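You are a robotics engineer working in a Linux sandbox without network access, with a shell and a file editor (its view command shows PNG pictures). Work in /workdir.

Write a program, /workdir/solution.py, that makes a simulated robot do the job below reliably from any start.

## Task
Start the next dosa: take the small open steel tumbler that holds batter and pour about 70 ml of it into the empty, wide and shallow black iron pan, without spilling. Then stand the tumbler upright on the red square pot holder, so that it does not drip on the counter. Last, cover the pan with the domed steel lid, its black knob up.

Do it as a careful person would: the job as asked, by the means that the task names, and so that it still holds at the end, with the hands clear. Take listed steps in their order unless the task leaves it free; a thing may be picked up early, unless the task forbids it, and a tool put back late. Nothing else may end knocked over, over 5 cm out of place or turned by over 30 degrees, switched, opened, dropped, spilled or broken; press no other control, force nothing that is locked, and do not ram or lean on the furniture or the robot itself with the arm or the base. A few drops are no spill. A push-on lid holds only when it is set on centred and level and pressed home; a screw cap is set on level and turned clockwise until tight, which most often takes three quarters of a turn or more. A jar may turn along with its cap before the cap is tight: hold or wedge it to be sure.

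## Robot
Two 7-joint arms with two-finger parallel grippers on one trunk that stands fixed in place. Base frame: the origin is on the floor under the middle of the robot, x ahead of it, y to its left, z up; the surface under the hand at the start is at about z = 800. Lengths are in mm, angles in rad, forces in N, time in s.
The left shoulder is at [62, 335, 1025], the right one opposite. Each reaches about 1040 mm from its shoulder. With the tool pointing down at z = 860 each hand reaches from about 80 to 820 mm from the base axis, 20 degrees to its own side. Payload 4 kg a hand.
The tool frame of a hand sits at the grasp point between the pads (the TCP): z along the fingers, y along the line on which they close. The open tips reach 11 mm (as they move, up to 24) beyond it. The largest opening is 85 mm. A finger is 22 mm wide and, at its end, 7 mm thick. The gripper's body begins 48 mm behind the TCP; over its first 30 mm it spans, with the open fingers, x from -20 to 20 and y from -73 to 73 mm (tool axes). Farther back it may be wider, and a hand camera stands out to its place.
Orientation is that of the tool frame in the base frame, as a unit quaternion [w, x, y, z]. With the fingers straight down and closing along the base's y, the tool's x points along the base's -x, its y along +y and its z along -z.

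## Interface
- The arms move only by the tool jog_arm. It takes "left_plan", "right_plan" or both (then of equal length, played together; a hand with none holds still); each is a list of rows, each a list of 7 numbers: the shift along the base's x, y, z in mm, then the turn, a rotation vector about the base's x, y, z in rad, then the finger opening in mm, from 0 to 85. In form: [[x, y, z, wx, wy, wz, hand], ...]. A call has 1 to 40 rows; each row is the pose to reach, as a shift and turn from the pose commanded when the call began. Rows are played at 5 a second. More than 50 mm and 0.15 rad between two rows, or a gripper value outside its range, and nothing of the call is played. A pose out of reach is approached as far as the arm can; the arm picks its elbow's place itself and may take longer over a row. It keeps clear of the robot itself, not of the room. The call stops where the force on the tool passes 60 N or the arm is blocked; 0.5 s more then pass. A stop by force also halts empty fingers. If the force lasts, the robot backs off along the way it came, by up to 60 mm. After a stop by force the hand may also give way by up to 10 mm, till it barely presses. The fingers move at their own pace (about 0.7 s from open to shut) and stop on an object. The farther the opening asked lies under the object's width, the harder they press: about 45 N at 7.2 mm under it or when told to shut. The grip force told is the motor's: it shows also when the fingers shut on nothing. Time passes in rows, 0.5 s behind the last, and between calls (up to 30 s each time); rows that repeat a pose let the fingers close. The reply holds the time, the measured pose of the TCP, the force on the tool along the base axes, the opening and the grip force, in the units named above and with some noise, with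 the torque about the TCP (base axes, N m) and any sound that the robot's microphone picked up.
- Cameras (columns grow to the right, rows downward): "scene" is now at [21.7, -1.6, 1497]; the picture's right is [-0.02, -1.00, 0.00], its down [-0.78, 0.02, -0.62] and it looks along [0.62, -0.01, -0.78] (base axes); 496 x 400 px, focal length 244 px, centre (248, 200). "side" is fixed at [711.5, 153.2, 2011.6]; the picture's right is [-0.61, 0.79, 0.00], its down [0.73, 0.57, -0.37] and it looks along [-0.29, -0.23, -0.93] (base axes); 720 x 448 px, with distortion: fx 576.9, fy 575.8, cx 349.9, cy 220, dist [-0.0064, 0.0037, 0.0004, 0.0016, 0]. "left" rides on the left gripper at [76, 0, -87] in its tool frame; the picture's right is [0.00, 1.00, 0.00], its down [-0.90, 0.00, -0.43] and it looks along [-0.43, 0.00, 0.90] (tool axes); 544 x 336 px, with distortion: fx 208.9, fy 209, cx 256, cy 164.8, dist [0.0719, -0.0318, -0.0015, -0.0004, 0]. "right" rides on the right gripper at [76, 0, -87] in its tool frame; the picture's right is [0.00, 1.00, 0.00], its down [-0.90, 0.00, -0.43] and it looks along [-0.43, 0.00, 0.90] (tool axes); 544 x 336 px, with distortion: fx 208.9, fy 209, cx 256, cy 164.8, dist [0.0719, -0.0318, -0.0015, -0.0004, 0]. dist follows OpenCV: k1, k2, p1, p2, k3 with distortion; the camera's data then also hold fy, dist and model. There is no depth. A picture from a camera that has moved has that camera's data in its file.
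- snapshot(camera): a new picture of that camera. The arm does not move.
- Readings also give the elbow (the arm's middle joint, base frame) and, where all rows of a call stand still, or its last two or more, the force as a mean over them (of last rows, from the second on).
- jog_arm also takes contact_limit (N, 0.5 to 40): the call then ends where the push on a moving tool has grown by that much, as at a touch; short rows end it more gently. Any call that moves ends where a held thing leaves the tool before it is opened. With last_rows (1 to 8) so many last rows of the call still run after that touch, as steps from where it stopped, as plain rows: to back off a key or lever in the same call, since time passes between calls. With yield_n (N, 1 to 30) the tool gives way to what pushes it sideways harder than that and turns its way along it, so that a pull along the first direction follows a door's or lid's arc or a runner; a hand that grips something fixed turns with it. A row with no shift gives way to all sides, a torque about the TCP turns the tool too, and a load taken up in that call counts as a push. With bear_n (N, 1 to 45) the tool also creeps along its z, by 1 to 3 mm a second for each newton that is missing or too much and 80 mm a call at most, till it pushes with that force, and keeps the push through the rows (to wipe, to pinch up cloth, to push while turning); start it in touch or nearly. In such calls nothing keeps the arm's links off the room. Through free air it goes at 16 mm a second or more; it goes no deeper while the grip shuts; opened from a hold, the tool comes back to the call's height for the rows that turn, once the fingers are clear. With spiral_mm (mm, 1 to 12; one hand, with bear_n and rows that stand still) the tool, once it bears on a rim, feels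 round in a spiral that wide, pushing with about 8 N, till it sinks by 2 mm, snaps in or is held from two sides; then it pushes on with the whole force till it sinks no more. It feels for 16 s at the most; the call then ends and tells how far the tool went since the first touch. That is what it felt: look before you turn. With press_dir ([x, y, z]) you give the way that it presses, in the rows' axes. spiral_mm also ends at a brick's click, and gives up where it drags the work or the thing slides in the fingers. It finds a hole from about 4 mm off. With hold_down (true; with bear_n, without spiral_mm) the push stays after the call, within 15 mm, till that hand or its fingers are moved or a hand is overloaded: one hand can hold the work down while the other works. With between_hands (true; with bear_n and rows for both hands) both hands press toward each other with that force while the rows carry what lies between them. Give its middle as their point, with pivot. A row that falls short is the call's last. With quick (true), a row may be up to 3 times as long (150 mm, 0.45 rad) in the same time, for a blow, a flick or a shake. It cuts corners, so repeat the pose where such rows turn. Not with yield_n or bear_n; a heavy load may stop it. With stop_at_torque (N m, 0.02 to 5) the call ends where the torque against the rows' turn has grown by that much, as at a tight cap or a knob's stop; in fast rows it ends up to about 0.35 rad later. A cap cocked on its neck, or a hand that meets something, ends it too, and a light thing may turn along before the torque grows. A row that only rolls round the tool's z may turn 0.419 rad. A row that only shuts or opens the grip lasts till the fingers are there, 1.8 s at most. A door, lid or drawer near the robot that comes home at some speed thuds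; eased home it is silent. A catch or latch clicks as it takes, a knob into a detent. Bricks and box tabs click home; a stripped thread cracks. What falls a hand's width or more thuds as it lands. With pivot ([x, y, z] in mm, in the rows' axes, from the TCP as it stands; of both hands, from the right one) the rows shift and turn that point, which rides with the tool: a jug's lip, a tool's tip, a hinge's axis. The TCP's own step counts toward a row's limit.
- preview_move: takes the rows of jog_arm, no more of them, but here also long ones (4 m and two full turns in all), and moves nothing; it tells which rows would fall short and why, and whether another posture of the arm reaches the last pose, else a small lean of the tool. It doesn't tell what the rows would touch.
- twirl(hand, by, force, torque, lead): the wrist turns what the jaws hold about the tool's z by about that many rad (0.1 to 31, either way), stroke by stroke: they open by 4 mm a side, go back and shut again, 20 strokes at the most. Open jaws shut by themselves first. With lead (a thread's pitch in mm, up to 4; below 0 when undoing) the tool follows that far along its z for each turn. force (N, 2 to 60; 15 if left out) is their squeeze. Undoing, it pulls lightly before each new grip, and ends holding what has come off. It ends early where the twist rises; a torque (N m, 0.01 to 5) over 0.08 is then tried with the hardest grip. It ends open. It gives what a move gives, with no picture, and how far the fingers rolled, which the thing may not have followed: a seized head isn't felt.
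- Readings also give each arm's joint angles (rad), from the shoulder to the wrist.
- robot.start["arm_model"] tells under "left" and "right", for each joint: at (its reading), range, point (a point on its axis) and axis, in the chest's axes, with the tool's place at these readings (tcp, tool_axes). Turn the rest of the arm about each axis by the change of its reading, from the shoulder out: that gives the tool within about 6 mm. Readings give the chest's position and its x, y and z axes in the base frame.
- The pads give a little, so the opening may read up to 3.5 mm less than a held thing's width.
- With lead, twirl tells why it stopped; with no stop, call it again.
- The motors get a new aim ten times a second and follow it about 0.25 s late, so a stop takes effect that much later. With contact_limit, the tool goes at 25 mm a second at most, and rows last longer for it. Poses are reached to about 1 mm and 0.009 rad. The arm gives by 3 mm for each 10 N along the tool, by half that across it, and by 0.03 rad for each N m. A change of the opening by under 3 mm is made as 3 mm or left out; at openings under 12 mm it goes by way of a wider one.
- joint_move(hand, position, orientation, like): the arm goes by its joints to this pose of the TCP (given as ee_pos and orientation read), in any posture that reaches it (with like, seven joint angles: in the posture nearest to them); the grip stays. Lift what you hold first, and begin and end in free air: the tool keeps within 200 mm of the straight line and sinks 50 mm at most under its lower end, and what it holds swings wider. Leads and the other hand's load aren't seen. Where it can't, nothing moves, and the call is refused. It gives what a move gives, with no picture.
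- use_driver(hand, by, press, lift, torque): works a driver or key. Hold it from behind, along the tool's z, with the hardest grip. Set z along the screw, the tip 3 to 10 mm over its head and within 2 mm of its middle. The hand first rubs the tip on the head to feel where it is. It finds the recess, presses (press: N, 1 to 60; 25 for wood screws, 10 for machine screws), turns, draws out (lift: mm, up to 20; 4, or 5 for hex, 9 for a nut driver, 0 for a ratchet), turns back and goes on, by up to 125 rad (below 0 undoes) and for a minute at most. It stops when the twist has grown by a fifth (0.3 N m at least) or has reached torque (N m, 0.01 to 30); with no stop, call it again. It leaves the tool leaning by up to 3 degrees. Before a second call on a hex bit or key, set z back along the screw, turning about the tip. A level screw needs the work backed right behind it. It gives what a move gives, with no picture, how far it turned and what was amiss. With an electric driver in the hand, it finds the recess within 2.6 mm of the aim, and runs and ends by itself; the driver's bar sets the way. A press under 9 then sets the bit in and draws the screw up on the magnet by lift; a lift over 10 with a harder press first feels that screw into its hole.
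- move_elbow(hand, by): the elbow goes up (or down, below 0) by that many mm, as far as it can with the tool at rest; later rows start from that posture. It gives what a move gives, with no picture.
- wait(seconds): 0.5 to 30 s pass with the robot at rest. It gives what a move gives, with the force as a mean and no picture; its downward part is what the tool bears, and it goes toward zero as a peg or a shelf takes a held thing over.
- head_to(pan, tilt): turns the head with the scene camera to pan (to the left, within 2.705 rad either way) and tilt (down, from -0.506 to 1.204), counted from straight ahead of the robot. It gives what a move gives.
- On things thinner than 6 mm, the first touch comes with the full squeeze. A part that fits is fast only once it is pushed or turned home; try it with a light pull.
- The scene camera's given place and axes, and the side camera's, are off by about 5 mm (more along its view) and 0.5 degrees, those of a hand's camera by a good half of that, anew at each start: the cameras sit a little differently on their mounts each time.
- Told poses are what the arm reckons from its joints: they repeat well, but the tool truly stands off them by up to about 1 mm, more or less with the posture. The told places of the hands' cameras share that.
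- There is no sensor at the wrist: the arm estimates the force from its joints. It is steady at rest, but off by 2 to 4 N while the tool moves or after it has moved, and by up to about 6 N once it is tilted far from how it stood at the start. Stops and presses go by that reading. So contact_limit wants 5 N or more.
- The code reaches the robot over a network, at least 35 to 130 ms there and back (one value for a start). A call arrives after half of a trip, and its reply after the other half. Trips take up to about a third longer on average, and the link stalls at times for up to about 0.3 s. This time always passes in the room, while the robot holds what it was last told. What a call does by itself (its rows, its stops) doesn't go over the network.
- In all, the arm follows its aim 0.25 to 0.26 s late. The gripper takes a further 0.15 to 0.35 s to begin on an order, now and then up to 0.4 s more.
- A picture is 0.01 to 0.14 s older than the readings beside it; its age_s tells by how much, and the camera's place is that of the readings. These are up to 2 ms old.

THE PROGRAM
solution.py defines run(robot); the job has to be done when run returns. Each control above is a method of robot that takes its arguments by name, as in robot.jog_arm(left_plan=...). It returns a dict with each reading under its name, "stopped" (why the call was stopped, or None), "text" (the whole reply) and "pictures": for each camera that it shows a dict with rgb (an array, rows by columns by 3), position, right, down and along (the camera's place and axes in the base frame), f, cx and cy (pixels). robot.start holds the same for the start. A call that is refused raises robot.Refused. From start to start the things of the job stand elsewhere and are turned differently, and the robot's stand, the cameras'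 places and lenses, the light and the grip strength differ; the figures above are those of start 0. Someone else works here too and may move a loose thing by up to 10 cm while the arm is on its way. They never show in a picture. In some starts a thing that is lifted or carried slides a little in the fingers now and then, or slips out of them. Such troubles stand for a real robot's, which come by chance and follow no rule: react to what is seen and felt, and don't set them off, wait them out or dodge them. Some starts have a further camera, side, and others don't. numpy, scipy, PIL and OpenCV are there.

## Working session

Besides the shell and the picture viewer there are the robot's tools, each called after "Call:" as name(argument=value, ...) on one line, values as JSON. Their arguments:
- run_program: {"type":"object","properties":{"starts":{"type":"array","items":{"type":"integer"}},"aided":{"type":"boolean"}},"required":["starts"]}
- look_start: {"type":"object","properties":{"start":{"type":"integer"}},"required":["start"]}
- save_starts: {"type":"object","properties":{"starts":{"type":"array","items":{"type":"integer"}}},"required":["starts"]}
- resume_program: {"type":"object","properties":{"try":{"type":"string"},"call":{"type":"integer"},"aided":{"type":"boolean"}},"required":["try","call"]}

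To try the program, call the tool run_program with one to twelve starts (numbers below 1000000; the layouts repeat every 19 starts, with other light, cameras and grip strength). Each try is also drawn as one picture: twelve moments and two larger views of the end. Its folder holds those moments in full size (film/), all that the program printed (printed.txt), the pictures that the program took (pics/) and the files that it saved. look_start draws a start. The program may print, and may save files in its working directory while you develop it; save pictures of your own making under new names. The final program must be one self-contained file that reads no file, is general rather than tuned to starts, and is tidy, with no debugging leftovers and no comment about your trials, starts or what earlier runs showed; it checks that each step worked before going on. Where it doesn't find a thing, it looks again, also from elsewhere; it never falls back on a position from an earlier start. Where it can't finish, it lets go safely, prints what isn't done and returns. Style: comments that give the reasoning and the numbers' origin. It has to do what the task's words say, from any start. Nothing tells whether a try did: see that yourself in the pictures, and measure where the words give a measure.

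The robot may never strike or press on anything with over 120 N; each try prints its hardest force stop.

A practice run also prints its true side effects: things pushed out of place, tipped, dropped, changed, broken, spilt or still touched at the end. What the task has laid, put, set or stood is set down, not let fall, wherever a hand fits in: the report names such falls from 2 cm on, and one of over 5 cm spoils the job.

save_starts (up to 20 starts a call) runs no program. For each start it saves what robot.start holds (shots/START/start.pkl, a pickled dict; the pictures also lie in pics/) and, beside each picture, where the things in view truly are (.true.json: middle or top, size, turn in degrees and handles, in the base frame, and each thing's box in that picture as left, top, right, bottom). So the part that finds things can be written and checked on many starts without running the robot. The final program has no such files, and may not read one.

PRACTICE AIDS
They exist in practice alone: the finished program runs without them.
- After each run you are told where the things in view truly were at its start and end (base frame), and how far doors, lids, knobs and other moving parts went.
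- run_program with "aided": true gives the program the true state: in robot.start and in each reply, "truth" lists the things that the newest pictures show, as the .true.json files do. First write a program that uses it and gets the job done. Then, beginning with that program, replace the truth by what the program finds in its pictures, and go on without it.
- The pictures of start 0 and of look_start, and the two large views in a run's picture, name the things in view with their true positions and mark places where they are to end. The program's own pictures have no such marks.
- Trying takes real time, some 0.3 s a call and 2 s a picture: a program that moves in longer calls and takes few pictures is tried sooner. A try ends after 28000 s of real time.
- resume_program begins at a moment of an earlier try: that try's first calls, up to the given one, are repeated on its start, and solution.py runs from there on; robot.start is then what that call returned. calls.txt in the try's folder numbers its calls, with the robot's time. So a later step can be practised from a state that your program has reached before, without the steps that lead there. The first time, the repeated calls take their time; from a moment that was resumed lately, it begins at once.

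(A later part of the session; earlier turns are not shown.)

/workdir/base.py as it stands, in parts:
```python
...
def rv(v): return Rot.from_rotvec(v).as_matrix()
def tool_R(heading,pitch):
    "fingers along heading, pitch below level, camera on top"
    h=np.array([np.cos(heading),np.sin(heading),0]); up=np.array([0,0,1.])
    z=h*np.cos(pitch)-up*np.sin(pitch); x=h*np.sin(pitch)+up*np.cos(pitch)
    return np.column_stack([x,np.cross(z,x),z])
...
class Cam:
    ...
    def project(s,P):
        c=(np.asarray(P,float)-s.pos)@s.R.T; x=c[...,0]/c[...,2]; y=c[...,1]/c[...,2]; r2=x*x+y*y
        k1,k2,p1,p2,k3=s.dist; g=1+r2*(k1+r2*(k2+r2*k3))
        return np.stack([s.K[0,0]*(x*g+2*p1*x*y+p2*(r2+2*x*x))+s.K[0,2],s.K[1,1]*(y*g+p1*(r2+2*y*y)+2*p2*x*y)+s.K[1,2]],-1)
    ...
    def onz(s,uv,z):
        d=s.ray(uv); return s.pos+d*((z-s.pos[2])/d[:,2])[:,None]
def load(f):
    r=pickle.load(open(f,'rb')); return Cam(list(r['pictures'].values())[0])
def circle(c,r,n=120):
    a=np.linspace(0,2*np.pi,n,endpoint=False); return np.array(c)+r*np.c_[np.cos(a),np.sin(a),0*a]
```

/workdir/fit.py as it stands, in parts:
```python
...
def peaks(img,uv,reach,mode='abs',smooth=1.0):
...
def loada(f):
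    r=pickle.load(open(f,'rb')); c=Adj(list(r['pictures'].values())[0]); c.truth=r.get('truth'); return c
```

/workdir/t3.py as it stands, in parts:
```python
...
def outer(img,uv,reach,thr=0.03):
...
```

View /workdir/viz/a.png

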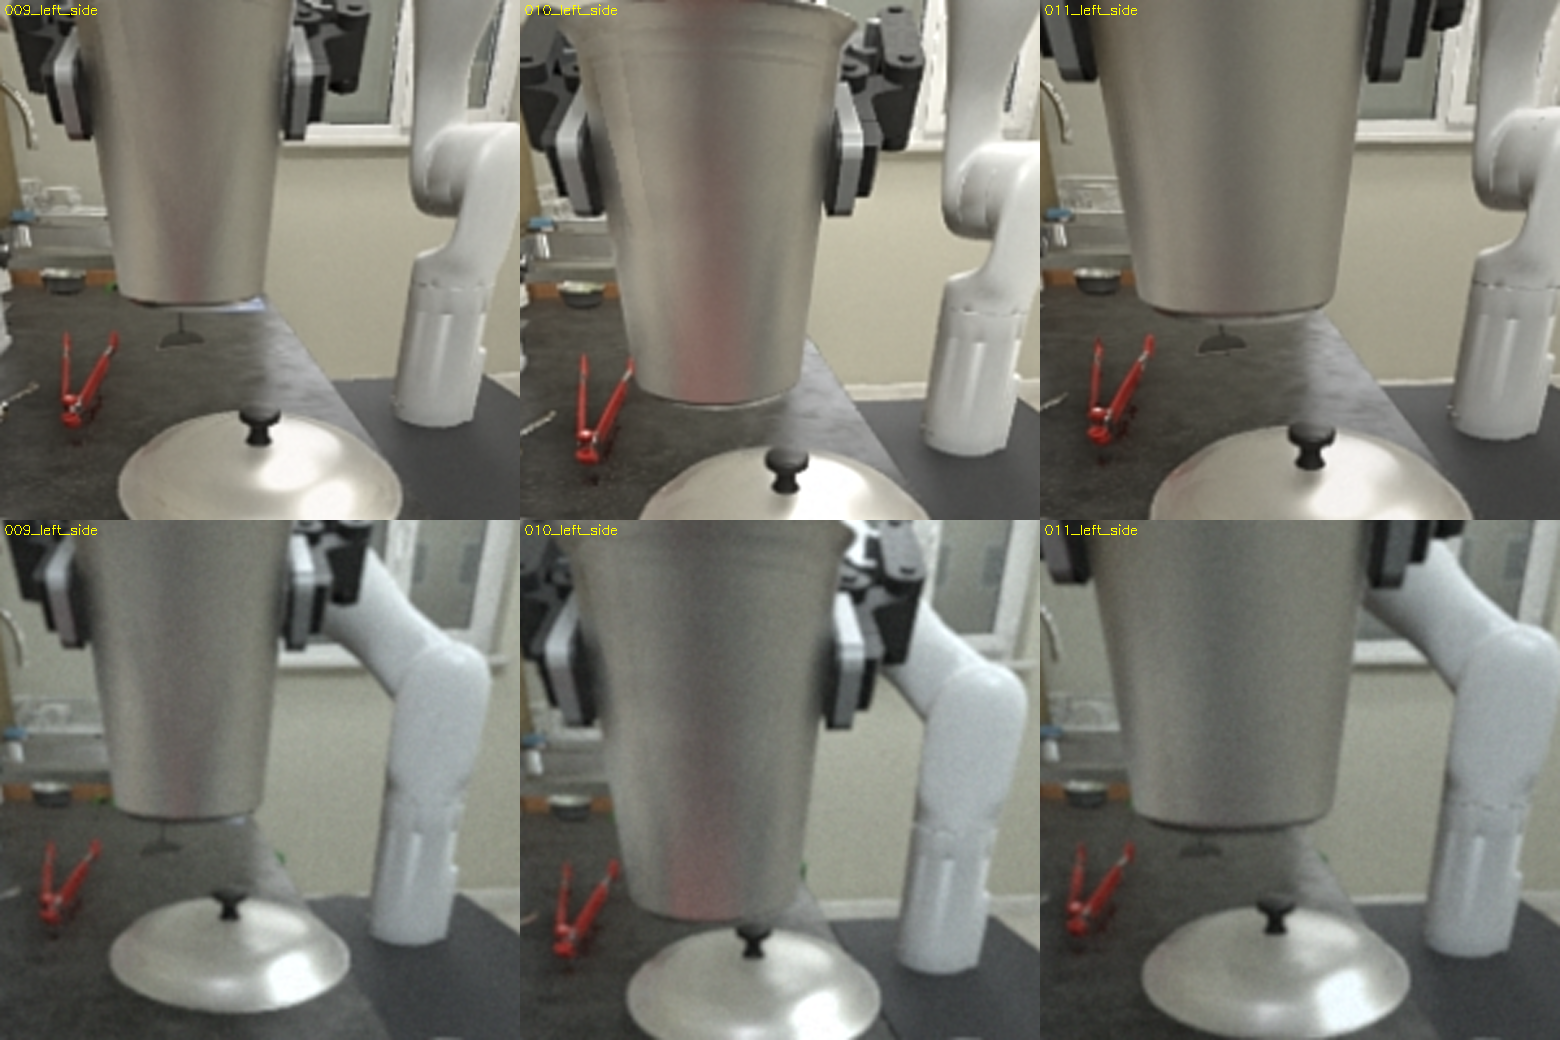

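```bash
cd /workdir; grep 'right err' runs/005_start1/printed.txt | cut -c1-120 | sed -n '1,3p;8,24p'; cat > t4.py <<'E'
from fit import *
from t3 import outer
import sys
np.set_printoptions(precision=2,suppress=True,linewidth=200)
RI=lambda z:25.85+0.078*z
VOL=lambda z:np.pi*(RI(z)**3-RI(2)**3)/(3*0.078)/1000
def tcirc(x,depth,r,N=120):
    Q=rv([x[3],x[4],0]); return x[:3]+circle([0,0,-depth],r,N)@Q.T
def measure(c,free):
    Rt=c.R.T@np.array([[0,1,0],[-0.903,0,-0.4297],[-0.4297,0,0.903]]); tcp=c.pos-Rt@[76,0,-87]
    h=Rt[:,2]*[1,1,0]; h/=np.linalg.norm(h)
    x=np.r_[tcp+3*h+[0,0,28],0,0]
    for reach in (10,5,3,2):
        p,n,w=peaks(c.rgb,c.project(tcirc(x,0,37.6)),reach)
        r=least_squares(lambda x:np.r_[np.sum((c.project(tcirc(x,0,37.6))-p)*n,1),x[3:]*(1 if free else 1e4)],x,loss='cauchy',f_scale=0.3); x=r.x
    L=cv2.GaussianBlur(np.log(c.rgb.mean(-1)+10.),(0,0),0.7); g=np.minimum(np.hypot(cv2.Sobel(L,-1,1,0),cv2.Sobel(L,-1,0,1)),0.3)
    zs=np.arange(5,70,0.5); sc=[]
    def vis(C):
        q=c.onz(c.project(C),x[2]-8)[:,:2]; return np.linalg.norm(q-x[:2],axis=1)<31
    for z in zs:
        C=tcirc(x,95.5-z,RI(z)); uv=c.project(C[vis(C)]); sc.append(map_coordinates(g,[uv[:,1],uv[:,0]],order=1).mean())
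    y=np.array([0,0,zs[np.argmax(sc)]])
    def LC(y): return tcirc(x,95.5-y[2],RI(y[2]))+[y[0],y[1],0]
    for reach in (3,2,1.5,1.5):
        C=LC(y); p,n,w,sg=outer(c.rgb,c.project(C),reach,0.02); ok=vis(C)&(w>0)
        r=least_squares(lambda y:np.sum((c.project(LC(y))-p)*n,1)[ok],y,loss='cauchy',f_scale=0.2); y=r.x
    return (x[:3]-tcp)@Rt,np.degrees(x[3:]),y,VOL(y[2]),np.median(np.abs(r.fun)),ok.sum()
if __name__=='__main__':
  for f in sys.argv[1:]:
    c=loada(f); print(f[9:].ljust(40),*[np.round(a,2) for a in measure(c,0)],'|',*[np.round(a,2) for a in measure(c,1)[1:4]])
E
python3 t4.py runs/003_start0/snap*{held,lift}* runs/004_start0/snap*right_u* runs/005_start1/snap*{held,before,after,down}* runs/005_start15/snap*{held,before,after}*
```

```text
t 8.9 right err 0.3 0.005 None [1.049, 0.555, 0.257, 0.939, -0.136, 1.667, 0.639] [176.1, -139.9, 1381.9] 85.3 [-1.5, 0.
t 10.8 right err 0.4 0.002 None [0.654, 0.374, -0.049, 1.901, -0.813, 0.565, 1.422] [185.1, -240.9, 1416.9] 85.3 [-0.8, 
t 12.1 right err 0.5 0.004 None [0.6, 0.44, -0.122, 1.95, -0.913, 0.468, 1.555] [209.9, -233.9, 1406.0] 85.3 [-1.1, -1.3
t 19.7 right err 0.3 0.002 None [0.475, 0.464, -0.119, 1.902, -0.878, 0.555, 1.623] [228.9, -248.9, 1401.0] 85.3 [0.9, -
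t 21.8 right err 0.6 0.004 None [-0.019, 0.618, -0.37, 2.339, -1.829, 0.862, 2.974] [302.0, -339.9, 1369.1] 85.3 [-2.5, 
t 22.9 right err 0.3 0.007 None [0.325, 0.723, 0.047, 2.344, -1.904, 1.138, 3.051] [326.0, -246.2, 1340.1] 85.3 [0.9, -1
t 24.9 right err 0.5 0.005 None [0.487, 0.815, 0.04, 2.258, -2.079, 1.122, 3.058] [332.9, -190.9, 1313.1] 85.3 [-0.1, 0.
t 26.9 right err 0.5 0.005 None [0.487, 0.815, 0.04, 2.258, -2.08, 1.122, 3.06] [332.9, -190.9, 1313.1] 64.7 [0.1, -1.0,
t 29.7 right err 0.7 0.003 None [0.473, 0.295, 0.019, 2.136, -1.674, 0.902, 2.342] [172.0, -279.1, 1427.0] 64.7 [-2.5, -
t 46.8 right err 0.6 0.002 None [0.796, 0.632, 0.616, 1.712, -2.679, 0.295, 2.37] [241.3, -155.1, 1362.0] 64.7 [0.0, 1.1
t 53.9 right err 0.7 0.003 None [0.735, 0.635, 0.342, 1.384, -2.428, -0.475, 2.658] [250.1, -166.0, 1362.0] 64.7 [-1.6, 
t 62.1 right err 0.8 0.006 None [0.784, 0.801, 0.3, 1.091, -2.381, -0.916, 2.958] [279.2, -120.0, 1316.2] 64.7 [-1.9, 0.
t 71.4 right err 1.0 0.004 None [0.813, 0.639, 0.648, 1.716, -2.623, 0.304, 2.307] [238.9, -149.7, 1359.9] 64.7 [0.1, -0
t 81.3 right err 0.9 0.005 None [0.723, 0.295, 0.325, 2.145, -1.689, 0.993, 2.332] [157.0, -252.1, 1427.1] 64.7 [0.7, -1
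t 83.7 right err 0.6 0.004 None [0.663, 0.799, 0.279, 2.271, -2.063, 1.26, 2.953] [302.1, -147.9, 1317.1] 64.7 [-1.8, -1
t 84.8 right err 1.0 0.004 None [0.661, 0.831, 0.276, 2.267, -2.077, 1.276, 2.976] [309.9, -142.9, 1307.3] 64.7 [-0.1, -
t 86.3 right err 0.4 0.004 None [0.661, 0.831, 0.276, 2.267, -2.077, 1.276, 2.978] [309.9, -142.9, 1307.3] 85.3 [-0.4, -
t 87.9 right err 0.7 0.005 None [0.543, 0.742, 0.34, 2.36, -1.902, 1.325, 2.993] [308.0, -187.0, 1334.0] 85.3 [-1.0, -1.
t 88.9 right err 0.8 0.004 None [0.538, 0.529, 0.375, 2.351, -1.765, 1.241, 2.791] [247.0, -225.0, 1387.0] 85.3 [0.7, -2
t 90.7 right err 0.5 0.005 None [1.127, 0.41, 0.597, 1.915, -1.108, 0.78, 1.663] [139.0, -178.1, 1409.0] 85.3 [0.2, -1.9
start0/snap_007_right_held.pkl           [22.04  2.84 -9.04] [-0. -0.] [-0.46  1.4  51.17] 120.65 0.25 81 | [-7.53  1.82] [ 0.95  1.69 54.6 ] 130.32
start0/snap_008_right_lift.pkl           [26.2   0.4  -7.82] [0. 0.] [ 1.11 -2.24 41.98] 95.54 0.43 72 | [-6.08  6.32] [-1.72 -3.28 63.25] 155.5
start0/snap_009_right_lift.pkl           [19.21  0.69 -3.03] [ 0. -0.] [ 0.82 -1.86 51.05] 120.31 0.27 75 | [-7.38  1.18] [-0.95 -1.78 50.28] 118.17
start0/snap_001_right_up.pkl             [22.05  2.92 -9.21] [-0.  0.] [-0.01 -0.27 53.76] 127.93 0.16 79 | [-0.9   0.36] [ 0.45  0.28 53.6 ] 127.47
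start0/snap_007_right_u50.pkl            [22.06  3.   -9.19] [-0.  0.] [-0.09 -0.39 53.81] 128.07 0.19 80 | [-1.1   0.28] [ 0.42  0.31 53.57] 127.39
start0/snap_013_right_u56.pkl            [22.14  3.05 -9.15] [-0.  0.] [-0.35  0.7  41.85] 95.2 0.44 79 | [-1.34 -0.11] [ 0.29  0.4  47.97] 111.75
start0/snap_019_right_u60.pkl            [22.16  2.86 -9.4 ] [-0. -0.] [ 0.26 -0.54 41.3 ] 93.73 0.17 79 | [-1.07  0.11] [ 0.39  0.31 41.26] 93.63
start0/snap_025_right_u64.pkl            [22.2   2.85 -9.4 ] [-0. -0.] [ 0.21 -0.67 34.35] 75.62 0.13 78 | [-1.01 -0.1 ] [ 0.19  0.32 34.23] 75.31
start0/snap_031_right_u68.pkl            [22.28  2.82 -9.45] [-0. -0.] [ 0.16 -0.93 27.94] 59.52 0.07 76 | [-0.77 -0.74] [-0.63  0.07 27.79] 59.15
start0/snap_037_right_u72.pkl            [22.34  2.84 -9.45] [-0. -0.] [ 0.14 -1.34 22.19] 45.54 0.06 75 | [-0.99 -0.83] [-0.86  0.02 22.11] 45.35
start0/snap_043_right_u76.pkl            [22.47  2.78 -9.48] [-0. -0.] [ 0.62 -0.98 15.89] 30.76 0.06 74 | [-0.65 -1.  ] [-0.89 -0.06 16.12] 31.28
start1/snap_008_right_held0.pkl          [ 24.8    0.85 -10.04] [ 0. -0.] [-0.07  1.38 43.67] 100.07 0.11 78 | [-0.02 -0.67] [-0.65  1.42 43.74] 100.24
start1/snap_022_right_held1.pkl          [24.51  0.86 -9.64] [ 0. -0.] [-0.11  1.5  34.07] 74.92 0.09 73 | [-0.05 -0.74] [-0.85  1.56 34.18] 75.19
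start1/snap_033_right_held2.pkl          [ 24.53   0.86 -10.36] [-0. -0.] [-0.07  1.91 12.94] 24.01 0.1 78 | [-0.12 -0.75] [-1.09  2.11 13.04] 24.24
start1/snap_012_right_before0.pkl        [ 24.89   0.89 -10.32] [-0. -0.] [ 0.42 -0.37 48.26] 112.56 0.12 80 | [-0.11 -0.4 ] [ 0.08 -0.28 48.28] 112.61
start1/snap_023_right_before1.pkl        [24.67  0.92 -9.97] [-0. -0.] [ 0.4  -0.5  39.31] 88.47 0.11 81 | [-0.21 -0.32] [ 0.07 -0.32 39.35] 88.57
start1/snap_034_right_before2.pkl        [ 24.44   0.93 -10.58] [ 0. -0.] [-0.64 -0.59 20.86] 42.38 0.17 77 | [ 0.26 -0.43] [-1.35 -0.85 21.06] 42.85
start1/snap_013_right_after0.pkl         [ 24.98   0.88 -10.36] [ 0. -0.] [ 0.42 -0.46 39.1 ] 87.92 0.07 80 | [ 0.09 -0.19] [ 0.21 -0.55 39.13] 87.99
start1/snap_024_right_after1.pkl         [24.59  0.93 -9.92] [ 0. -0.] [ 0.27 -0.41 19.65] 39.52 0.11 77 | [ 0.35 -0.72] [-0.83 -0.76 19.89] 40.08
start1/snap_014_right_down0.pkl          [ 24.95   0.88 -10.07] [ 0. -0.] [ 0.14  1.37 33.9 ] 74.46 0.16 72 | [ 0.16 -0.79] [-0.65  1.16 33.95] 74.6
start1/snap_025_right_down1.pkl          [24.57  0.88 -9.61] [ 0. -0.] [-0.08  1.67 12.66] 23.37 0.15 79 | [ 0.18 -0.7 ] [-1.06  1.39 12.76] 23.61
start15/snap_008_right_held0.pkl         [ 23.93   0.53 -14.19] [-0. -0.] [-0.98  3.07 42.37] 96.59 0.3 94 | [-5.14 -0.03] [-0.29  3.07 42.53] 97.0
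start15/snap_022_right_held1.pkl         [ 23.31   0.44 -14.22] [-0. -0.] [-0.54  1.38 34.31] 75.52 0.09 88 | [-5.06 -1.34] [-1.14  3.6  33.94] 74.56
start15/snap_033_right_held2.pkl         [21.8   0.35 -8.54] [-0. -0.] [-0.5  -0.91 16.32] 31.75 0.32 75 | [-4.89 -0.83] [-0.94 -1.25 18.74] 37.39
start15/snap_012_right_before0.pkl       [ 24.05   0.4  -14.52] [0. 0.] [-0.17 -0.2  47.2 ] 109.66 0.16 84 | [0.59 6.27] [ 2.57  1.38 43.06] 98.43
start15/snap_023_right_before1.pkl       [ 23.39   0.38 -14.56] [-0.  0.] [-0.69 -0.42 40.29] 91.06 0.08 83 | [-2.56  3.72] [ 0.38  0.56 41.25] 93.61
start15/snap_034_right_before2.pkl       [ 23.45   0.48 -14.4 ] [0. 0.] [-0.53  0.15 20.18] 40.76 0.05 80 | [-1.99  6.45] [ 3.48  1.38 20.52] 41.58
start15/snap_013_right_after0.pkl        [22.43  0.49 -8.65] [-0.  0.] [ 0.62  0.29 31.09] 67.35 0.36 77 | [-1.61  4.94] [ 2.33  0.54 39.71] 89.52
start15/snap_024_right_after1.pkl        [ 23.26   0.47 -14.49] [0. 0.] [-0.57 -0.06 19.53] 39.25 0.1 80 | [ 123.95 1077.42] [ 3.71  1.03 14.38] 27.29
```

Call:
save_starts(starts=[19,20,21,22,23,24,25,26,27,28,29,30,31,32,33,34,35,36,37])

```text
shots/19: start.pkl, pics/000_scene.true.json, pics/000_right.true.json, pics/000_left.true.json, pics/000_side.true.json
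shots/20: start.pkl, pics/000_scene.true.json, pics/000_right.true.json, pics/000_left.true.json, pics/000_side.true.json
shots/21: start.pkl, pics/000_scene.true.json, pics/000_right.true.json, pics/000_left.true.json, pics/000_side.true.json
shots/22: start.pkl, pics/000_scene.true.json, pics/000_right.true.json, pics/000_left.true.json, pics/000_side.true.json
shots/23: start.pkl, pics/000_scene.true.json, pics/000_right.true.json, pics/000_left.true.json, pics/000_side.true.json
shots/24: start.pkl, pics/000_scene.true.json, pics/000_right.true.json, pics/000_left.true.json, pics/000_side.true.json
shots/25: start.pkl, pics/000_scene.true.json, pics/000_right.true.json, pics/000_left.true.json, pics/000_side.true.json
shots/26: start.pkl, pics/000_scene.true.json, pics/000_right.true.json, pics/000_left.true.json, pics/000_side.true.json
shots/27: start.pkl, pics/000_scene.true.json, pics/000_right.true.json, pics/000_left.true.json, pics/000_side.true.json
shots/28: start.pkl, pics/000_scene.true.json, pics/000_right.true.json, pics/000_left.true.json, pics/000_side.true.json
shots/29: start.pkl, pics/000_scene.true.json, pics/000_right.true.json, pics/000_left.true.json, pics/000_side.true.json
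shots/30: start.pkl, pics/000_scene.true.json, pics/000_right.true.json, pics/000_left.true.json, pics/000_side.true.json
shots/31: start.pkl, pics/000_scene.true.json, pics/000_right.true.json, pics/000_left.true.json, pics/000_side.true.json
shots/32: start.pkl, pics/000_scene.true.json, pics/000_right.true.json, pics/000_left.true.json, pics/000_side.true.json
shots/33: start.pkl, pics/000_scene.true.json, pics/000_right.true.json, pics/000_left.true.json, pics/000_side.true.json
shots/34: start.pkl, pics/000_scene.true.json, pics/000_right.true.json, pics/000_left.true.json, pics/000_side.true.json
shots/35: start.pkl, pics/000_scene.true.json, pics/000_right.true.json, pics/000_left.true.json, pics/000_side.true.json
shots/36: start.pkl, pics/000_scene.true.json, pics/000_right.true.json, pics/000_left.true.json, pics/000_side.true.json
shots/37: start.pkl, pics/000_scene.true.json, pics/000_right.true.json, pics/000_left.true.json, pics/000_side.true.json
```

```bash
cd /workdir; mkdir -p src; cat > src/a_head.py <<'E'
"""Start the next dosa: pour 70 ml of batter, stand the tumbler on the pot holder, cover the pan.

The right hand takes the tumbler and the left hand the lid. Each works across the body, because
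a hand that is tilted far enough to reach the pan has no room close to its own shoulder.
Tumbler, lid and pan are found as circles of known size, and the amount poured is read from
the fall of the batter's level, which the hand camera sees inside the held tumbler.
Lengths are in mm, angles in rad and volumes in ml, all in the base frame.
"""
import cv2
import numpy as np
from scipy.ndimage import gaussian_filter1d, map_coordinates, maximum_filter
from scipy.optimize import least_squares
from scipy.spatial.transform import Rotation

UP = np.array([0.0, 0.0, 1.0])
rad = np.radians

# The things' sizes, measured on pictures from several sides.
COUNTER_Z = 800.0
TUMBLER_HEIGHT = 95.5
TUMBLER_RIM = 37.6          # outer radius of the flared lip
HOLDER_SIDE = 140.0
HOLDER_TOP = COUNTER_Z + 12.0
LID_RIM = 116.0
LID_RIM_Z = COUNTER_Z + 2.0
KNOB_RADIUS = 16.0
KNOB_HEIGHT = 59.0          # from the lid's rim to the widest part of its knob
PAN_RIM = 125.0
PAN_RIM_Z = 966.0           # on the burner
PAN_FLOOR_Z = 944.0

# Where to search, as (x from, x to, y from, y to): the counter in reach, and the stove behind it.
WORKTOP = (120.0, 640.0, -560.0, 660.0)
STOVE = (620.0, 980.0, -340.0, 560.0)


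class Failed(Exception):
    """A step can't be finished."""


def turn(rotvec):
    return Rotation.from_rotvec(rotvec).as_matrix()


def turn_between(a, b):
    """The rotation vector that takes orientation a to orientation b."""
    return Rotation.from_matrix(b @ a.T).as_rotvec()


def unit(v):
    return v / np.linalg.norm(v, axis=-1, keepdims=True)


def compass(angle):
    return np.array([np.cos(angle), np.sin(angle), 0.0])


def flat(v):
    return v * np.array([1.0, 1.0, 0.0])


def circle(centre, radius, axis=UP, count=120):
    a = np.linspace(0, 2 * np.pi, count, endpoint=False)[:, None]
    u = unit(np.cross([0.0, 1.0, 0.0], axis))
    return centre + radius * (np.cos(a) * u + np.sin(a) * np.cross(unit(axis), u))


def around(point, reach):
    return (point[0] - reach, point[0] + reach, point[1] - reach, point[1] + reach)

E
cat > src/b_vision.py <<'E'

# ---------------------------------------------------------------------------------- seeing

class Picture:
    """A picture with its camera model."""

    def __init__(self, data):
        self.rgb = np.asarray(data["rgb"], np.float32)
        self.position = np.array(data["position"], float)
        self.axes = np.array([data["right"], data["down"], data["along"]], float)
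        self.matrix = np.array([[data["f"], 0, data["cx"]], [0, data.get("fy", data["f"]), data["cy"]], [0, 0, 1.0]])
        self.dist = np.array(data.get("dist", np.zeros(5)), float)
        # On a log scale an edge is as strong in dim light as in bright; the 12 keeps grain in the blacks down.
        self.log = np.log(self.rgb + 12.0)

    def project(self, points):
        c = (points - self.position) @ self.axes.T
        depth = np.maximum(c[..., 2], 1.0)
        x, y = c[..., 0] / depth, c[..., 1] / depth
        r2 = np.minimum(x * x + y * y, 3.0)     # the lens polynomial folds back outside the picture
        k1, k2, p1, p2, k3 = self.dist
        gain = 1 + r2 * (k1 + r2 * (k2 + r2 * k3))
        xd = x * gain + 2 * p1 * x * y + p2 * (r2 + 2 * x * x)
        yd = y * gain + 2 * p2 * x * y + p1 * (r2 + 2 * y * y)
        return np.stack([xd, yd], -1) * self.matrix[[0, 1], [0, 1]] + self.matrix[:2, 2]

    def shows(self, pixels, margin=2):
        height, width = self.rgb.shape[:2]
        return np.all((pixels >= margin) & (pixels <= np.array([width, height]) - 1 - margin), -1)

    def slide_to(self, points, z):
        """Moves points along their lines of sight to the height z."""
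        ray = points - self.position
        return self.position + ray * ((z - self.position[2]) / ray[..., 2:])

    def sample(self, image, pixels):
        where = [pixels[..., 1], pixels[..., 0]]
        return np.stack([map_coordinates(image[..., c], where, order=1, mode="nearest") for c in range(3)], -1)

    def colour(self, points):
        return self.sample(self.rgb, self.project(points))

    def from_above(self, image, box, z, step):
        """Redraws the plane at height z as seen from above: the image, its points and which are in view."""
        x, y = np.meshgrid(np.arange(box[0], box[1], step), np.arange(box[2], box[3], step), indexing="ij")
        points = np.stack([x, y, np.full_like(x, z)], -1)
        pixels = self.project(points)
        top = cv2.remap(image, pixels.astype(np.float32), None, cv2.INTER_LINEAR, borderMode=cv2.BORDER_REPLICATE)
        return top, points, self.shows(pixels)

    def across(self, outline, reach):
        """Colours across a closed outline, inside first: (colours, offsets in px, pixels, outward normals)."""
        pixels = self.project(outline)
        tangent = unit(np.roll(pixels, -1, 0) - np.roll(pixels, 1, 0))
        normal = tangent[:, ::-1] * [1, -1]
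        normal *= np.sign(np.sum(normal * (pixels - pixels.mean(0))))
        offsets = np.arange(-reach, reach + 0.01, 0.25)
        strip = self.sample(self.log, pixels[:, None] + normal[:, None] * offsets[:, None])
        return gaussian_filter1d(strip, 0.8, axis=0, mode="wrap"), offsets, pixels, normal


def ring_candidates(picture, box, z, radius, count=6):
    """The likeliest centres of a level ring in the box, each with the share of it that shows as an edge."""
    step = max(1.5, radius / 45)
    pad = radius + 4 * step
    top, points, seen = picture.from_above(picture.log, np.add(box, [-pad, pad, -pad, pad]), z, step)
    middle = np.array([np.mean(box[:2]), np.mean(box[2:]), z])
    pixel = np.linalg.norm(middle - picture.position) / picture.matrix[0, 0] / step
    top = cv2.GaussianBlur(top, (0, 0), max(1.0, 0.5 * pixel))
    gx, gy = np.gradient(top, axis=(0, 1))
    # Doubling an edge's angle makes light-on-dark and dark-on-light alike. The strength is capped,
    # so that a whole faint ring beats a part of a bright one.
    edge = np.sum((gx + 1j * gy) ** 2, -1) * max(pixel, 1.0) ** 2
    edge = seen * edge / (np.abs(edge) + 0.004)
    size = int(radius / step) + 3
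    kx, ky = np.mgrid[-size:size + 1, -size:size + 1]
    band = np.exp(-0.5 * (np.hypot(kx, ky) - radius / step) ** 2)
    kernel = band / band.sum() * np.exp(2j * np.arctan2(ky, kx))
    score = sum(cv2.filter2D(part(edge).astype(np.float32), -1, part(kernel).astype(np.float32))
                for part in (np.real, np.imag))
    inside = (np.abs(points[..., 0] - middle[0]) <= (box[1] - box[0]) / 2) \
        & (np.abs(points[..., 1] - middle[1]) <= (box[3] - box[2]) / 2)
    peak = inside & (score == maximum_filter(score, int(radius / step / 2))) & (score > 0.05)
    order = np.argsort(-score[peak])[:count]
    return list(zip(points[peak][order], score[peak][order]))
E
cat > v.py <<'E'
import glob, json, pickle, sys
exec(open('src/a_head.py').read()+open('src/b_vision.py').read())
np.set_printoptions(precision=1,suppress=True,linewidth=220)
def start(s):
    d=pickle.load(open(f'shots/{s}/start.pkl','rb')); th={}
    for f in glob.glob(f'shots/{s}/pics/*.true.json'):
        for t in json.load(open(f))['things']: th[t['name']]=np.array(t['centre'])
    return d,th
def snap(f):
    r=pickle.load(open(f,'rb')); p=Picture(list(r['pictures'].values())[0])
    return p,{t['name']:t for t in r.get('truth',[])}
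E
cat > t5.py <<'E'
from v import *
import time
for s in range(38):
    d,th=start(s); p=Picture(d['pictures']['scene']); out=''
    for name,box,z,r in (('steel tumbler',WORKTOP,895.5,TUMBLER_RIM),('steel pan lid',WORKTOP,LID_RIM_Z,LID_RIM),('iron dosa pan',STOVE,PAN_RIM_Z,PAN_RIM)):
        c=ring_candidates(p,box,z,r,20); e=[np.linalg.norm((a-th[name])[:2]) for a,_ in c]; k=int(np.argmin(e))
        out+=' | #%d e%5.1f s%.2f other %.2f'%(k,e[k],c[k][1],max([sc for i,(_,sc) in enumerate(c) if i!=k]))
    print(s,list(d['pictures'])[3:],out)
E
time python3 t5.py
```

```text
0 ['side']  | #0 e  8.9 s0.84 other 0.46 | #0 e  8.7 s0.87 other 0.29 | #0 e  9.6 s0.58 other 0.34
1 ['side']  | #0 e 11.3 s0.88 other 0.50 | #0 e 12.8 s0.91 other 0.29 | #0 e 10.5 s0.37 other 0.33
2 ['side']  | #0 e  5.1 s0.93 other 0.51 | #0 e  7.0 s0.89 other 0.38 | #0 e  6.8 s0.60 other 0.37
3 ['side']  | #0 e  9.7 s0.90 other 0.42 | #0 e  7.1 s0.93 other 0.29 | #1 e 17.6 s0.54 other 0.58
4 ['side']  | #0 e  9.8 s0.88 other 0.50 | #0 e  8.9 s0.93 other 0.29 | #1 e  9.5 s0.65 other 0.68
5 ['side']  | #0 e 12.1 s0.84 other 0.49 | #0 e 10.8 s0.88 other 0.29 | #1 e 20.1 s0.53 other 0.67
6 ['side']  | #0 e  6.1 s0.90 other 0.46 | #0 e  5.9 s0.88 other 0.26 | #0 e 15.7 s0.57 other 0.57
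7 ['side']  | #0 e 13.5 s0.91 other 0.56 | #0 e 12.2 s0.88 other 0.30 | #1 e 24.9 s0.49 other 0.63
8 ['side']  | #0 e  2.7 s0.90 other 0.45 | #0 e  4.2 s0.91 other 0.33 | #1 e  6.4 s0.56 other 0.65
9 ['side']  | #0 e  7.9 s0.94 other 0.46 | #0 e  8.8 s0.93 other 0.32 | #1 e 28.4 s0.55 other 0.67
10 ['side']  | #0 e 11.2 s0.92 other 0.55 | #0 e 12.0 s0.93 other 0.30 | #2 e 11.2 s0.30 other 0.35
11 ['side']  | #0 e  8.7 s0.94 other 0.51 | #0 e  9.3 s0.95 other 0.35 | #0 e 12.3 s0.63 other 0.32
12 ['side']  | #0 e  0.9 s0.86 other 0.45 | #0 e  3.5 s0.89 other 0.26 | #0 e  3.4 s0.49 other 0.32
13 ['side']  | #0 e 11.6 s0.88 other 0.48 | #0 e 15.4 s0.92 other 0.32 | #0 e 26.2 s0.39 other 0.32
14 ['side']  | #0 e  4.5 s0.76 other 0.46 | #0 e  5.1 s0.88 other 0.32 | #0 e  5.7 s0.52 other 0.36
15 ['side']  | #0 e  7.3 s0.91 other 0.53 | #0 e  7.5 s0.90 other 0.29 | #0 e  6.0 s0.54 other 0.33
16 ['side']  | #0 e  8.9 s0.90 other 0.56 | #0 e  9.2 s0.88 other 0.36 | #0 e 19.0 s0.67 other 0.66
17 ['side']  | #0 e  8.8 s0.80 other 0.61 | #0 e  9.1 s0.91 other 0.28 | #0 e 17.3 s0.60 other 0.27
18 ['side']  | #0 e  4.4 s0.88 other 0.49 | #0 e  4.6 s0.90 other 0.32 | #0 e  3.4 s0.58 other 0.35
19 ['side']  | #0 e  7.0 s0.84 other 0.45 | #0 e  3.4 s0.87 other 0.27 | #0 e  8.2 s0.63 other 0.53
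20 ['side']  | #0 e  8.8 s0.91 other 0.49 | #0 e  9.8 s0.90 other 0.32 | #0 e 20.3 s0.47 other 0.32
21 ['side']  | #0 e  4.4 s0.94 other 0.49 | #0 e  4.6 s0.92 other 0.36 | #0 e  6.2 s0.59 other 0.36
22 ['side']  | #0 e  9.4 s0.86 other 0.44 | #0 e  7.6 s0.93 other 0.29 | #1 e  9.1 s0.61 other 0.61
23 ['side']  | #0 e  9.1 s0.82 other 0.41 | #0 e  9.3 s0.91 other 0.28 | #1 e 14.3 s0.54 other 0.60
24 ['side']  | #0 e  2.8 s0.90 other 0.46 | #0 e  2.6 s0.90 other 0.27 | #1 e 14.8 s0.41 other 0.87
25 ['side']  | #0 e  6.2 s0.92 other 0.49 | #0 e  2.3 s0.89 other 0.26 | #0 e 12.2 s0.60 other 0.46
26 ['side']  | #0 e  7.4 s0.89 other 0.51 | #0 e  6.7 s0.92 other 0.30 | #1 e 10.4 s0.55 other 0.58
27 ['side']  | #0 e  9.6 s0.90 other 0.45 | #0 e 10.7 s0.93 other 0.26 | #1 e  7.5 s0.55 other 0.70
28 ['side']  | #0 e  6.5 s0.94 other 0.46 | #0 e  8.6 s0.93 other 0.27 | #0 e 14.8 s0.62 other 0.62
29 ['side']  | #0 e  6.9 s0.93 other 0.52 | #0 e  5.8 s0.89 other 0.30 | #1 e 16.2 s0.43 other 0.66
30 ['side']  | #0 e 11.8 s0.95 other 0.47 | #0 e 14.7 s0.93 other 0.32 | #0 e 34.4 s0.50 other 0.29
31 ['side']  | #0 e  7.5 s0.94 other 0.52 | #0 e  9.2 s0.92 other 0.36 | #1 e  7.7 s0.49 other 0.63
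32 ['side']  | #0 e  5.2 s0.83 other 0.50 | #0 e  3.4 s0.87 other 0.26 | #1 e 14.3 s0.52 other 0.62
33 ['side']  | #0 e  7.6 s0.83 other 0.46 | #0 e  8.6 s0.93 other 0.35 | #0 e  4.5 s0.59 other 0.33
34 ['side']  | #0 e  5.4 s0.93 other 0.47 | #0 e 11.6 s0.93 other 0.32 | #0 e  3.0 s0.37 other 0.35
35 ['side']  | #0 e  2.6 s0.93 other 0.56 | #0 e  4.3 s0.90 other 0.38 | #0 e 20.1 s0.55 other 0.32
36 ['side']  | #0 e 10.7 s0.76 other 0.47 | #0 e 13.5 s0.90 other 0.28 | #1 e  6.0 s0.33 other 0.83
37 ['side']  | #0 e  3.7 s0.91 other 0.51 | #0 e  4.0 s0.91 other 0.30 | #0 e  9.4 s0.62 other 0.31
real	0m8.605s
user	0m7.139s
sys	0m1.254s
```

```bash
cd /workdir; cat > t6.py <<'E'
import numpy as np
from scipy.optimize import least_squares
from base import *
def cap(t,zc,rc):
    z=np.arange(2.25,96,0.5); r=25.85+0.078*z
    # wet where x > rc-(zc-z)/tan t
    c=np.clip((rc-(zc-z)/np.tan(t))/r,-1,1)
    return np.sum(r*r*(np.arccos(c)-c*np.sqrt(1-c*c)))*0.5/1000
D=[(56,111.7),(60,93.7),(64,75.6),(68,59.5),(72,45.5),(76,30.8),(62,88.3),(62,91),(74,39.5),(74,40.0)]
r=least_squares(lambda x:[cap(np.radians(t),*x)-v for t,v in D],[90,32]); print(r.x,np.round(r.fun,1))
print([(t,round(cap(np.radians(t),*r.x))) for t in range(35,95,5)])
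rad=np.radians
R=tool_R(0,rad(25)); d=np.array([np.cos(rad(60)),np.sin(rad(60)),0]); ax=np.cross([0,0,1],d); lip=np.array([4,0,26])+37*d
parts={'knuckle':[[x,73,z] for x in(-20,20) for z in(-48,-78)],'tip':[[x,45,z] for x in(-11,11) for z in(16,-20)],'cam':[[x,y,z] for x in(60,95) for y in(-20,20) for z in(-75,-110)],'module':[[x,y,z] for x in(40,95) for y in(-50,50) for z in(-150,-190)],'base':[[40*np.cos(a),40*np.sin(a),-85] for a in np.arange(0,6.3,.3)]}
for t in (0,30,40,50,60,70,80,90,100):
    Q=rv(ax*rad(t)); print(t,{k:round(((np.array(v)@R.T-lip)@Q.T)[:,2].min()) for k,v in parts.items()},'foot',round((Q@(-10*d+[0,0,-96]))[2]))
E
python3 t6.py
```

```text
[88.87330116 29.1342472 ] [ 0.8  1.8  2.4  1.8  0.3  1.1 -1.6 -4.3 -0.8 -1.3]
[(35, 173), (40, 162), (45, 149), (50, 134), (55, 116), (60, 95), (65, 74), (70, 53), (75, 35), (80, 20), (85, 8), (90, 2)]
0 {'knuckle': -24, 'tip': -43, 'cam': 60, 'module': 74, 'base': -26} foot -96
30 {'knuckle': 43, 'tip': 0, 'cam': 74, 'module': 91, 'base': 15} foot -78
40 {'knuckle': 64, 'tip': 14, 'cam': 74, 'module': 92, 'base': 26} foot -67
50 {'knuckle': 83, 'tip': 28, 'cam': 72, 'module': 90, 'base': 34} foot -54
60 {'knuckle': 99, 'tip': 42, 'cam': 67, 'module': 85, 'base': 40} foot -39
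70 {'knuckle': 112, 'tip': 54, 'cam': 61, 'module': 77, 'base': 43} foot -23
80 {'knuckle': 120, 'tip': 63, 'cam': 51, 'module': 64, 'base': 44} foot -7
90 {'knuckle': 120, 'tip': 68, 'cam': 36, 'module': 44, 'base': 42} foot 10
100 {'knuckle': 116, 'tip': 71, 'cam': 19, 'module': 21, 'base': 38} foot 27
```

```bash
cd /workdir; sed -i 's/\[x,73,z\]/[x,-73,z]/; s/\[x,45,z\]/[x,-45,z]/' t6.py; python3 t6.py | tail -9 | cut -c1-100
python3 - <<'E'
s=open('/workdir/src/b_vision.py').read()
s=s.replace('''        # On a log scale an edge is as strong in dim light as in bright; the 12 keeps grain in the blacks down.
        self.log = np.log(self.rgb + 12.0)
''','')
s=s.replace('''    def sample(self, image, pixels):
        where = [pixels[..., 1], pixels[..., 0]]
        return np.stack([map_coordinates(image[..., c], where, order=1, mode="nearest") for c in range(3)], -1)

    def colour(self, points):
        return self.sample(self.rgb, self.project(points))

    def from_above(self, image, box, z, step):''','''    def sample(self, pixels):
        where = [pixels[..., 1], pixels[..., 0]]
        return np.stack([map_coordinates(self.rgb[..., c], where, order=1, mode="nearest") for c in range(3)], -1)

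    def colours(self, points):
        """The colours at those of the points that are in view."""
        pixels = self.project(points)
        return self.sample(pixels[self.shows(pixels)])

    def brightness(self, points):
        colours = self.colours(points)
        return np.median(colours.mean(-1)) if len(colours) else np.nan

    def from_above(self, box, z, step):''')
s=s.replace('top = cv2.remap(image,','top = cv2.remap(self.rgb,')
s=s.replace('self.sample(self.log, pixels[:, None]','self.sample(pixels[:, None]')
s=s.replace('picture.from_above(picture.log, np.add','picture.from_above(np.add')
s=s.replace('top = cv2.GaussianBlur(top, (0, 0), max(1.0, 0.5 * pixel))','''# On a log scale an edge is as strong in dim light as in bright.
    top = cv2.GaussianBlur(np.log(top + BLACK), (0, 0), max(1.0, 0.5 * pixel))''')
s=s.replace('''class Picture:''','''BLACK = 12.0        # added to brightness before dividing by it, so that grain in the blacks is no edge


class Picture:''')
s+='''

def edge_points(picture, outline, reach):
    """The strongest edge across each point of an outline: (pixels, normals, strength relative to the brightness)."""
    strip, offsets, pixels, normal = picture.across(outline, reach + 1)
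    slope = 4 * np.sqrt(np.mean(gaussian_filter1d(strip, 2, axis=1, order=1) ** 2, -1))
    best = 4 + np.argmax((slope * np.exp(-0.5 * (offsets / reach) ** 2))[:, 4:-4], 1)
    before, peak, after = (slope[np.arange(len(best)), best + k] for k in (-1, 0, 1))
    fine = np.clip(0.5 * (before - after) / np.minimum(before - 2 * peak + after, -1e-6), -1, 1)
    strength = peak / (strip.mean((1, 2)) + BLACK) * picture.shows(pixels, reach)
    return pixels + normal * (offsets[best] + 0.25 * fine)[:, None], normal, strength


def fit_ring(picture, centre, radius, axis=UP, height_doubt=3.0):
    """Refines a ring's centre, its distance too, since its size is known. Also gives the share of it that fits.

    The edges decide, but the height is held to within height_doubt where they leave it open.
    """
    z = centre[2]
    for reach in (4.0, 2.5, 1.5):
        edges, normal, strength = edge_points(picture, circle(centre, radius, axis), reach)
        weight = np.clip(strength / 0.04, 0, 1)

        def misses(c):
            return np.sum((picture.project(circle(c, radius, axis)) - edges) * normal, 1)

        centre = least_squares(lambda c: np.append(weight * misses(c), 0.3 * (c[2] - z) / height_doubt),
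                               centre, loss="cauchy", f_scale=0.35).x
    return centre, np.mean((np.abs(misses(centre)) < 0.7) & (strength > 0.02))


def find_ring(picture, box, z, radius, least, looks_right):
    """The centre of the best-fitting ring in the box that looks right, or None."""
    fits = [fit_ring(picture, centre, radius)
            for centre, score in ring_candidates(picture, box, z, radius) if score > 0.6 * least]
    fits = [(share, centre) for centre, share in fits
            if share > least and abs(centre[2] - z) < 25 and looks_right(centre)]
    return max(fits, key=lambda fit: fit[0])[1] if fits else None


def find_tumbler(picture, box, stand=COUNTER_Z):
    """The centre of the tumbler's rim: a ring with bare, light steel inside."""
    def looks_right(centre):
        inside = picture.colours(circle(centre, 0.8 * TUMBLER_RIM))
        red, _, blue = np.median(inside, 0)
        return np.percentile(inside.mean(-1), 25) > 40 and 0.7 < red / max(blue, 1) < 1.9
    return find_ring(picture, box, stand + TUMBLER_HEIGHT, TUMBLER_RIM, 0.6, looks_right)


def find_lid(picture, box, stand=COUNTER_Z):
    """The centre of the lid's rim: a ring with a bright dome inside and a dark knob over its middle."""
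    def looks_right(centre):
        knob = picture.brightness(circle(centre + KNOB_HEIGHT * UP, 0.4 * KNOB_RADIUS))
        return knob < 0.6 * picture.brightness(circle(centre + 25 * UP, 0.6 * LID_RIM))
    return find_ring(picture, box, stand + LID_RIM_HEIGHT, LID_RIM, 0.4, looks_right)


def find_pan(picture, box):
    """The centre of the pan's rim: a ring whose wall is black all round, unlike the plate's beside it."""
    def looks_right(centre):
        wall = picture.colours(circle(centre - 5 * UP, PAN_RIM - 7)).mean(-1)
        return np.median(wall) < 0.55 * picture.rgb.mean()
    return find_ring(picture, box, PAN_RIM_Z, PAN_RIM, 0.3, looks_right)


def find_holder(picture, box):
    """The middle of the pot holder's top: a red patch of its size, even if something stands before or on it."""
    step = 3.0
    top, points, seen = picture.from_above(np.add(box, [-110, 110, -110, 110]), HOLDER_TOP - 3, step)
    red = seen & (top[..., 0] > 60) & (top[..., 0] > 1.8 * top[..., 1]) & (top[..., 0] > 1.8 * top[..., 2])
    # An opening of 27 mm takes out the holder's loop and the red tongs.
    red = cv2.morphologyEx(red.astype(np.uint8), cv2.MORPH_OPEN, cv2.getStructuringElement(cv2.MORPH_ELLIPSE, (9, 9)))
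    count, labels = cv2.connectedComponents(red)
    found = []
    for label in range(1, count):
        patch = points[labels == label][:, :2].astype(np.float32)
        middle, sides, _ = cv2.minAreaRect(patch)
        if len(patch) * step ** 2 > 0.5 * HOLDER_SIDE ** 2 and np.all(np.abs(np.subtract(sides, HOLDER_SIDE)) < 22):
            found.append((len(patch), np.array([*middle, HOLDER_TOP])))
    return max(found, key=lambda patch: patch[0])[1] if found else None
'''
open('/workdir/src/b_vision.py','w').write(s)
s=open('/workdir/src/a_head.py').read()
s=s.replace('LID_RIM_Z = COUNTER_Z + 2.0','LID_RIM_HEIGHT = 2.0')
open('/workdir/src/a_head.py','w').write(s)
E
cat > t5.py <<'E'
from v import *
def e(c,t,z): return '  --none--  ' if c is None else '%5.1f z%5.1f'%(np.linalg.norm((c-t)[:2]),c[2]-z)
for s in range(38):
    d,th=start(s); p=Picture(d['pictures']['scene'])
    print(s,e(find_tumbler(p,WORKTOP),th['steel tumbler'],895.5),'|',e(find_lid(p,WORKTOP),th['steel pan lid'],802),'|',e(find_pan(p,STOVE),th['iron dosa pan'],966),'|',e(find_holder(p,WORKTOP),th['pot holder'],812))
E
time python3 t5.py
```

```text
0 {'knuckle': -24, 'tip': -43, 'cam': 60, 'module': 74, 'base': -26} foot -96
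30 {'knuckle': -20, 'tip': -39, 'cam': 74, 'module': 91, 'base': 15} foot -78
40 {'knuckle': -17, 'tip': -36, 'cam': 74, 'module': 92, 'base': 26} foot -67
50 {'knuckle': -14, 'tip': -31, 'cam': 72, 'module': 90, 'base': 34} foot -54
60 {'knuckle': -10, 'tip': -26, 'cam': 67, 'module': 85, 'base': 40} foot -39
70 {'knuckle': -7, 'tip': -19, 'cam': 61, 'module': 77, 'base': 43} foot -23
80 {'knuckle': -4, 'tip': -13, 'cam': 51, 'module': 64, 'base': 44} foot -7
90 {'knuckle': -7, 'tip': -10, 'cam': 36, 'module': 44, 'base': 42} foot 10
100 {'knuckle': -9, 'tip': -5, 'cam': 19, 'module': 21, 'base': 38} foot 27
0   7.1 z  6.9 |   7.5 z  1.7 |  11.0 z -2.1 |  11.6 z  0.0
1  12.2 z  6.6 |  12.7 z  1.1 | 101.3 z  8.5 |  14.3 z  0.0
2   9.9 z  9.6 |   6.9 z  6.0 |   5.7 z -1.3 |  15.5 z  0.0
3  14.3 z  6.5 |   8.5 z  1.5 |  15.6 z -1.5 |  20.2 z  0.0
4  10.4 z 18.0 |   9.5 z  3.8 |   7.2 z  3.8 |  17.5 z  0.0
5  15.5 z  5.9 |   9.4 z -1.1 |  25.7 z  3.0 |  23.8 z  0.0
6   8.6 z 14.5 |   7.5 z  9.7 |   8.0 z  5.8 |   3.2 z  0.0
7   3.9 z 16.9 |   5.1 z 12.3 | 214.9 z -3.2 |   3.9 z  0.0
8   4.4 z  3.1 |   3.0 z  2.8 |   5.9 z -4.5 |   5.6 z  0.0
9   7.4 z -1.3 |   6.2 z -4.9 |  24.1 z -1.8 |  13.6 z  0.0
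10   9.7 z  9.3 |  13.0 z  2.9 |  19.9 z  3.6 |   2.5 z  0.0
11   7.7 z  8.2 |   9.9 z  1.9 |  16.2 z  0.4 |  18.1 z  0.0
12   2.3 z -1.3 |   4.0 z  0.2 |   9.8 z  4.3 |  12.8 z  0.0
13  14.2 z  4.7 |  16.3 z  4.6 |  33.3 z  1.5 |  18.9 z  0.0
14   3.4 z  0.8 |   4.9 z  5.3 |  24.4 z 17.6 |  11.5 z  0.0
15   4.0 z  6.5 |   7.8 z  3.8 |   6.3 z  0.8 |  14.3 z  0.0
16   4.0 z 18.8 |   7.5 z 11.9 |   9.2 z  5.2 |   2.7 z  0.0
17  10.5 z  5.6 |  12.3 z  5.5 |  20.0 z  2.3 |  19.3 z  0.0
18   4.2 z  1.2 |   6.1 z -1.5 |  18.7 z 11.4 |  15.5 z  0.0
19  12.7 z 21.9 |   7.4 z 10.8 |   4.7 z  4.3 |  19.4 z  0.0
20   8.7 z -0.0 |   8.6 z -3.0 |  53.4 z 19.2 |  16.7 z  0.0
21   2.1 z  2.8 |   5.6 z -4.3 |   7.6 z -8.3 |  17.7 z  0.0
22  12.7 z 13.3 |   8.9 z  4.4 |  15.4 z  4.2 |  11.4 z  0.0
23   3.5 z 10.4 |   7.6 z  4.8 |   7.1 z  2.7 |   3.4 z  0.0
24   9.6 z  8.6 |   3.4 z  3.7 |   3.6 z-10.2 |  15.3 z  0.0
25  11.3 z 13.8 |   8.0 z 10.1 |   9.6 z  1.1 |   9.1 z  0.0
26   3.2 z  7.1 |   4.5 z  6.2 |  11.6 z -2.0 |   4.4 z  0.0
27   7.7 z 12.0 |  10.9 z  3.2 | 515.5 z -7.3 |  20.1 z  0.0
28   7.4 z  3.9 |   7.6 z -4.7 |  19.0 z  1.5 |  15.4 z  0.0
29   3.7 z  6.2 |   2.6 z  9.8 |  14.1 z 16.1 |  12.6 z  0.0
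30  12.2 z  1.5 |  13.0 z -4.6 |  60.3 z 16.2 |   9.4 z  0.0
31   5.0 z  5.3 |   7.0 z  6.1 |  23.5 z 19.4 |   7.5 z  0.0
32   1.2 z  7.3 |   3.4 z  9.8 |  15.3 z 15.8 |   8.4 z  0.0
33   4.2 z  6.6 |   8.1 z  4.1 |   8.4 z  1.8 |   5.3 z  0.0
34   5.0 z  1.5 |  11.1 z -1.0 | 104.7 z  8.0 |  14.9 z  0.0
35   2.5 z -1.6 |   5.1 z -4.3 |  16.1 z -1.3 |  23.1 z  0.0
36   8.8 z  2.5 |  12.2 z  1.6 |  25.2 z 12.4 |   6.0 z  0.0
37   3.5 z -0.6 |   2.6 z  5.2 |   7.4 z -1.8 |  17.6 z  0.0
real	0m31.039s
user	0m29.538s
sys	0m1.439s
```

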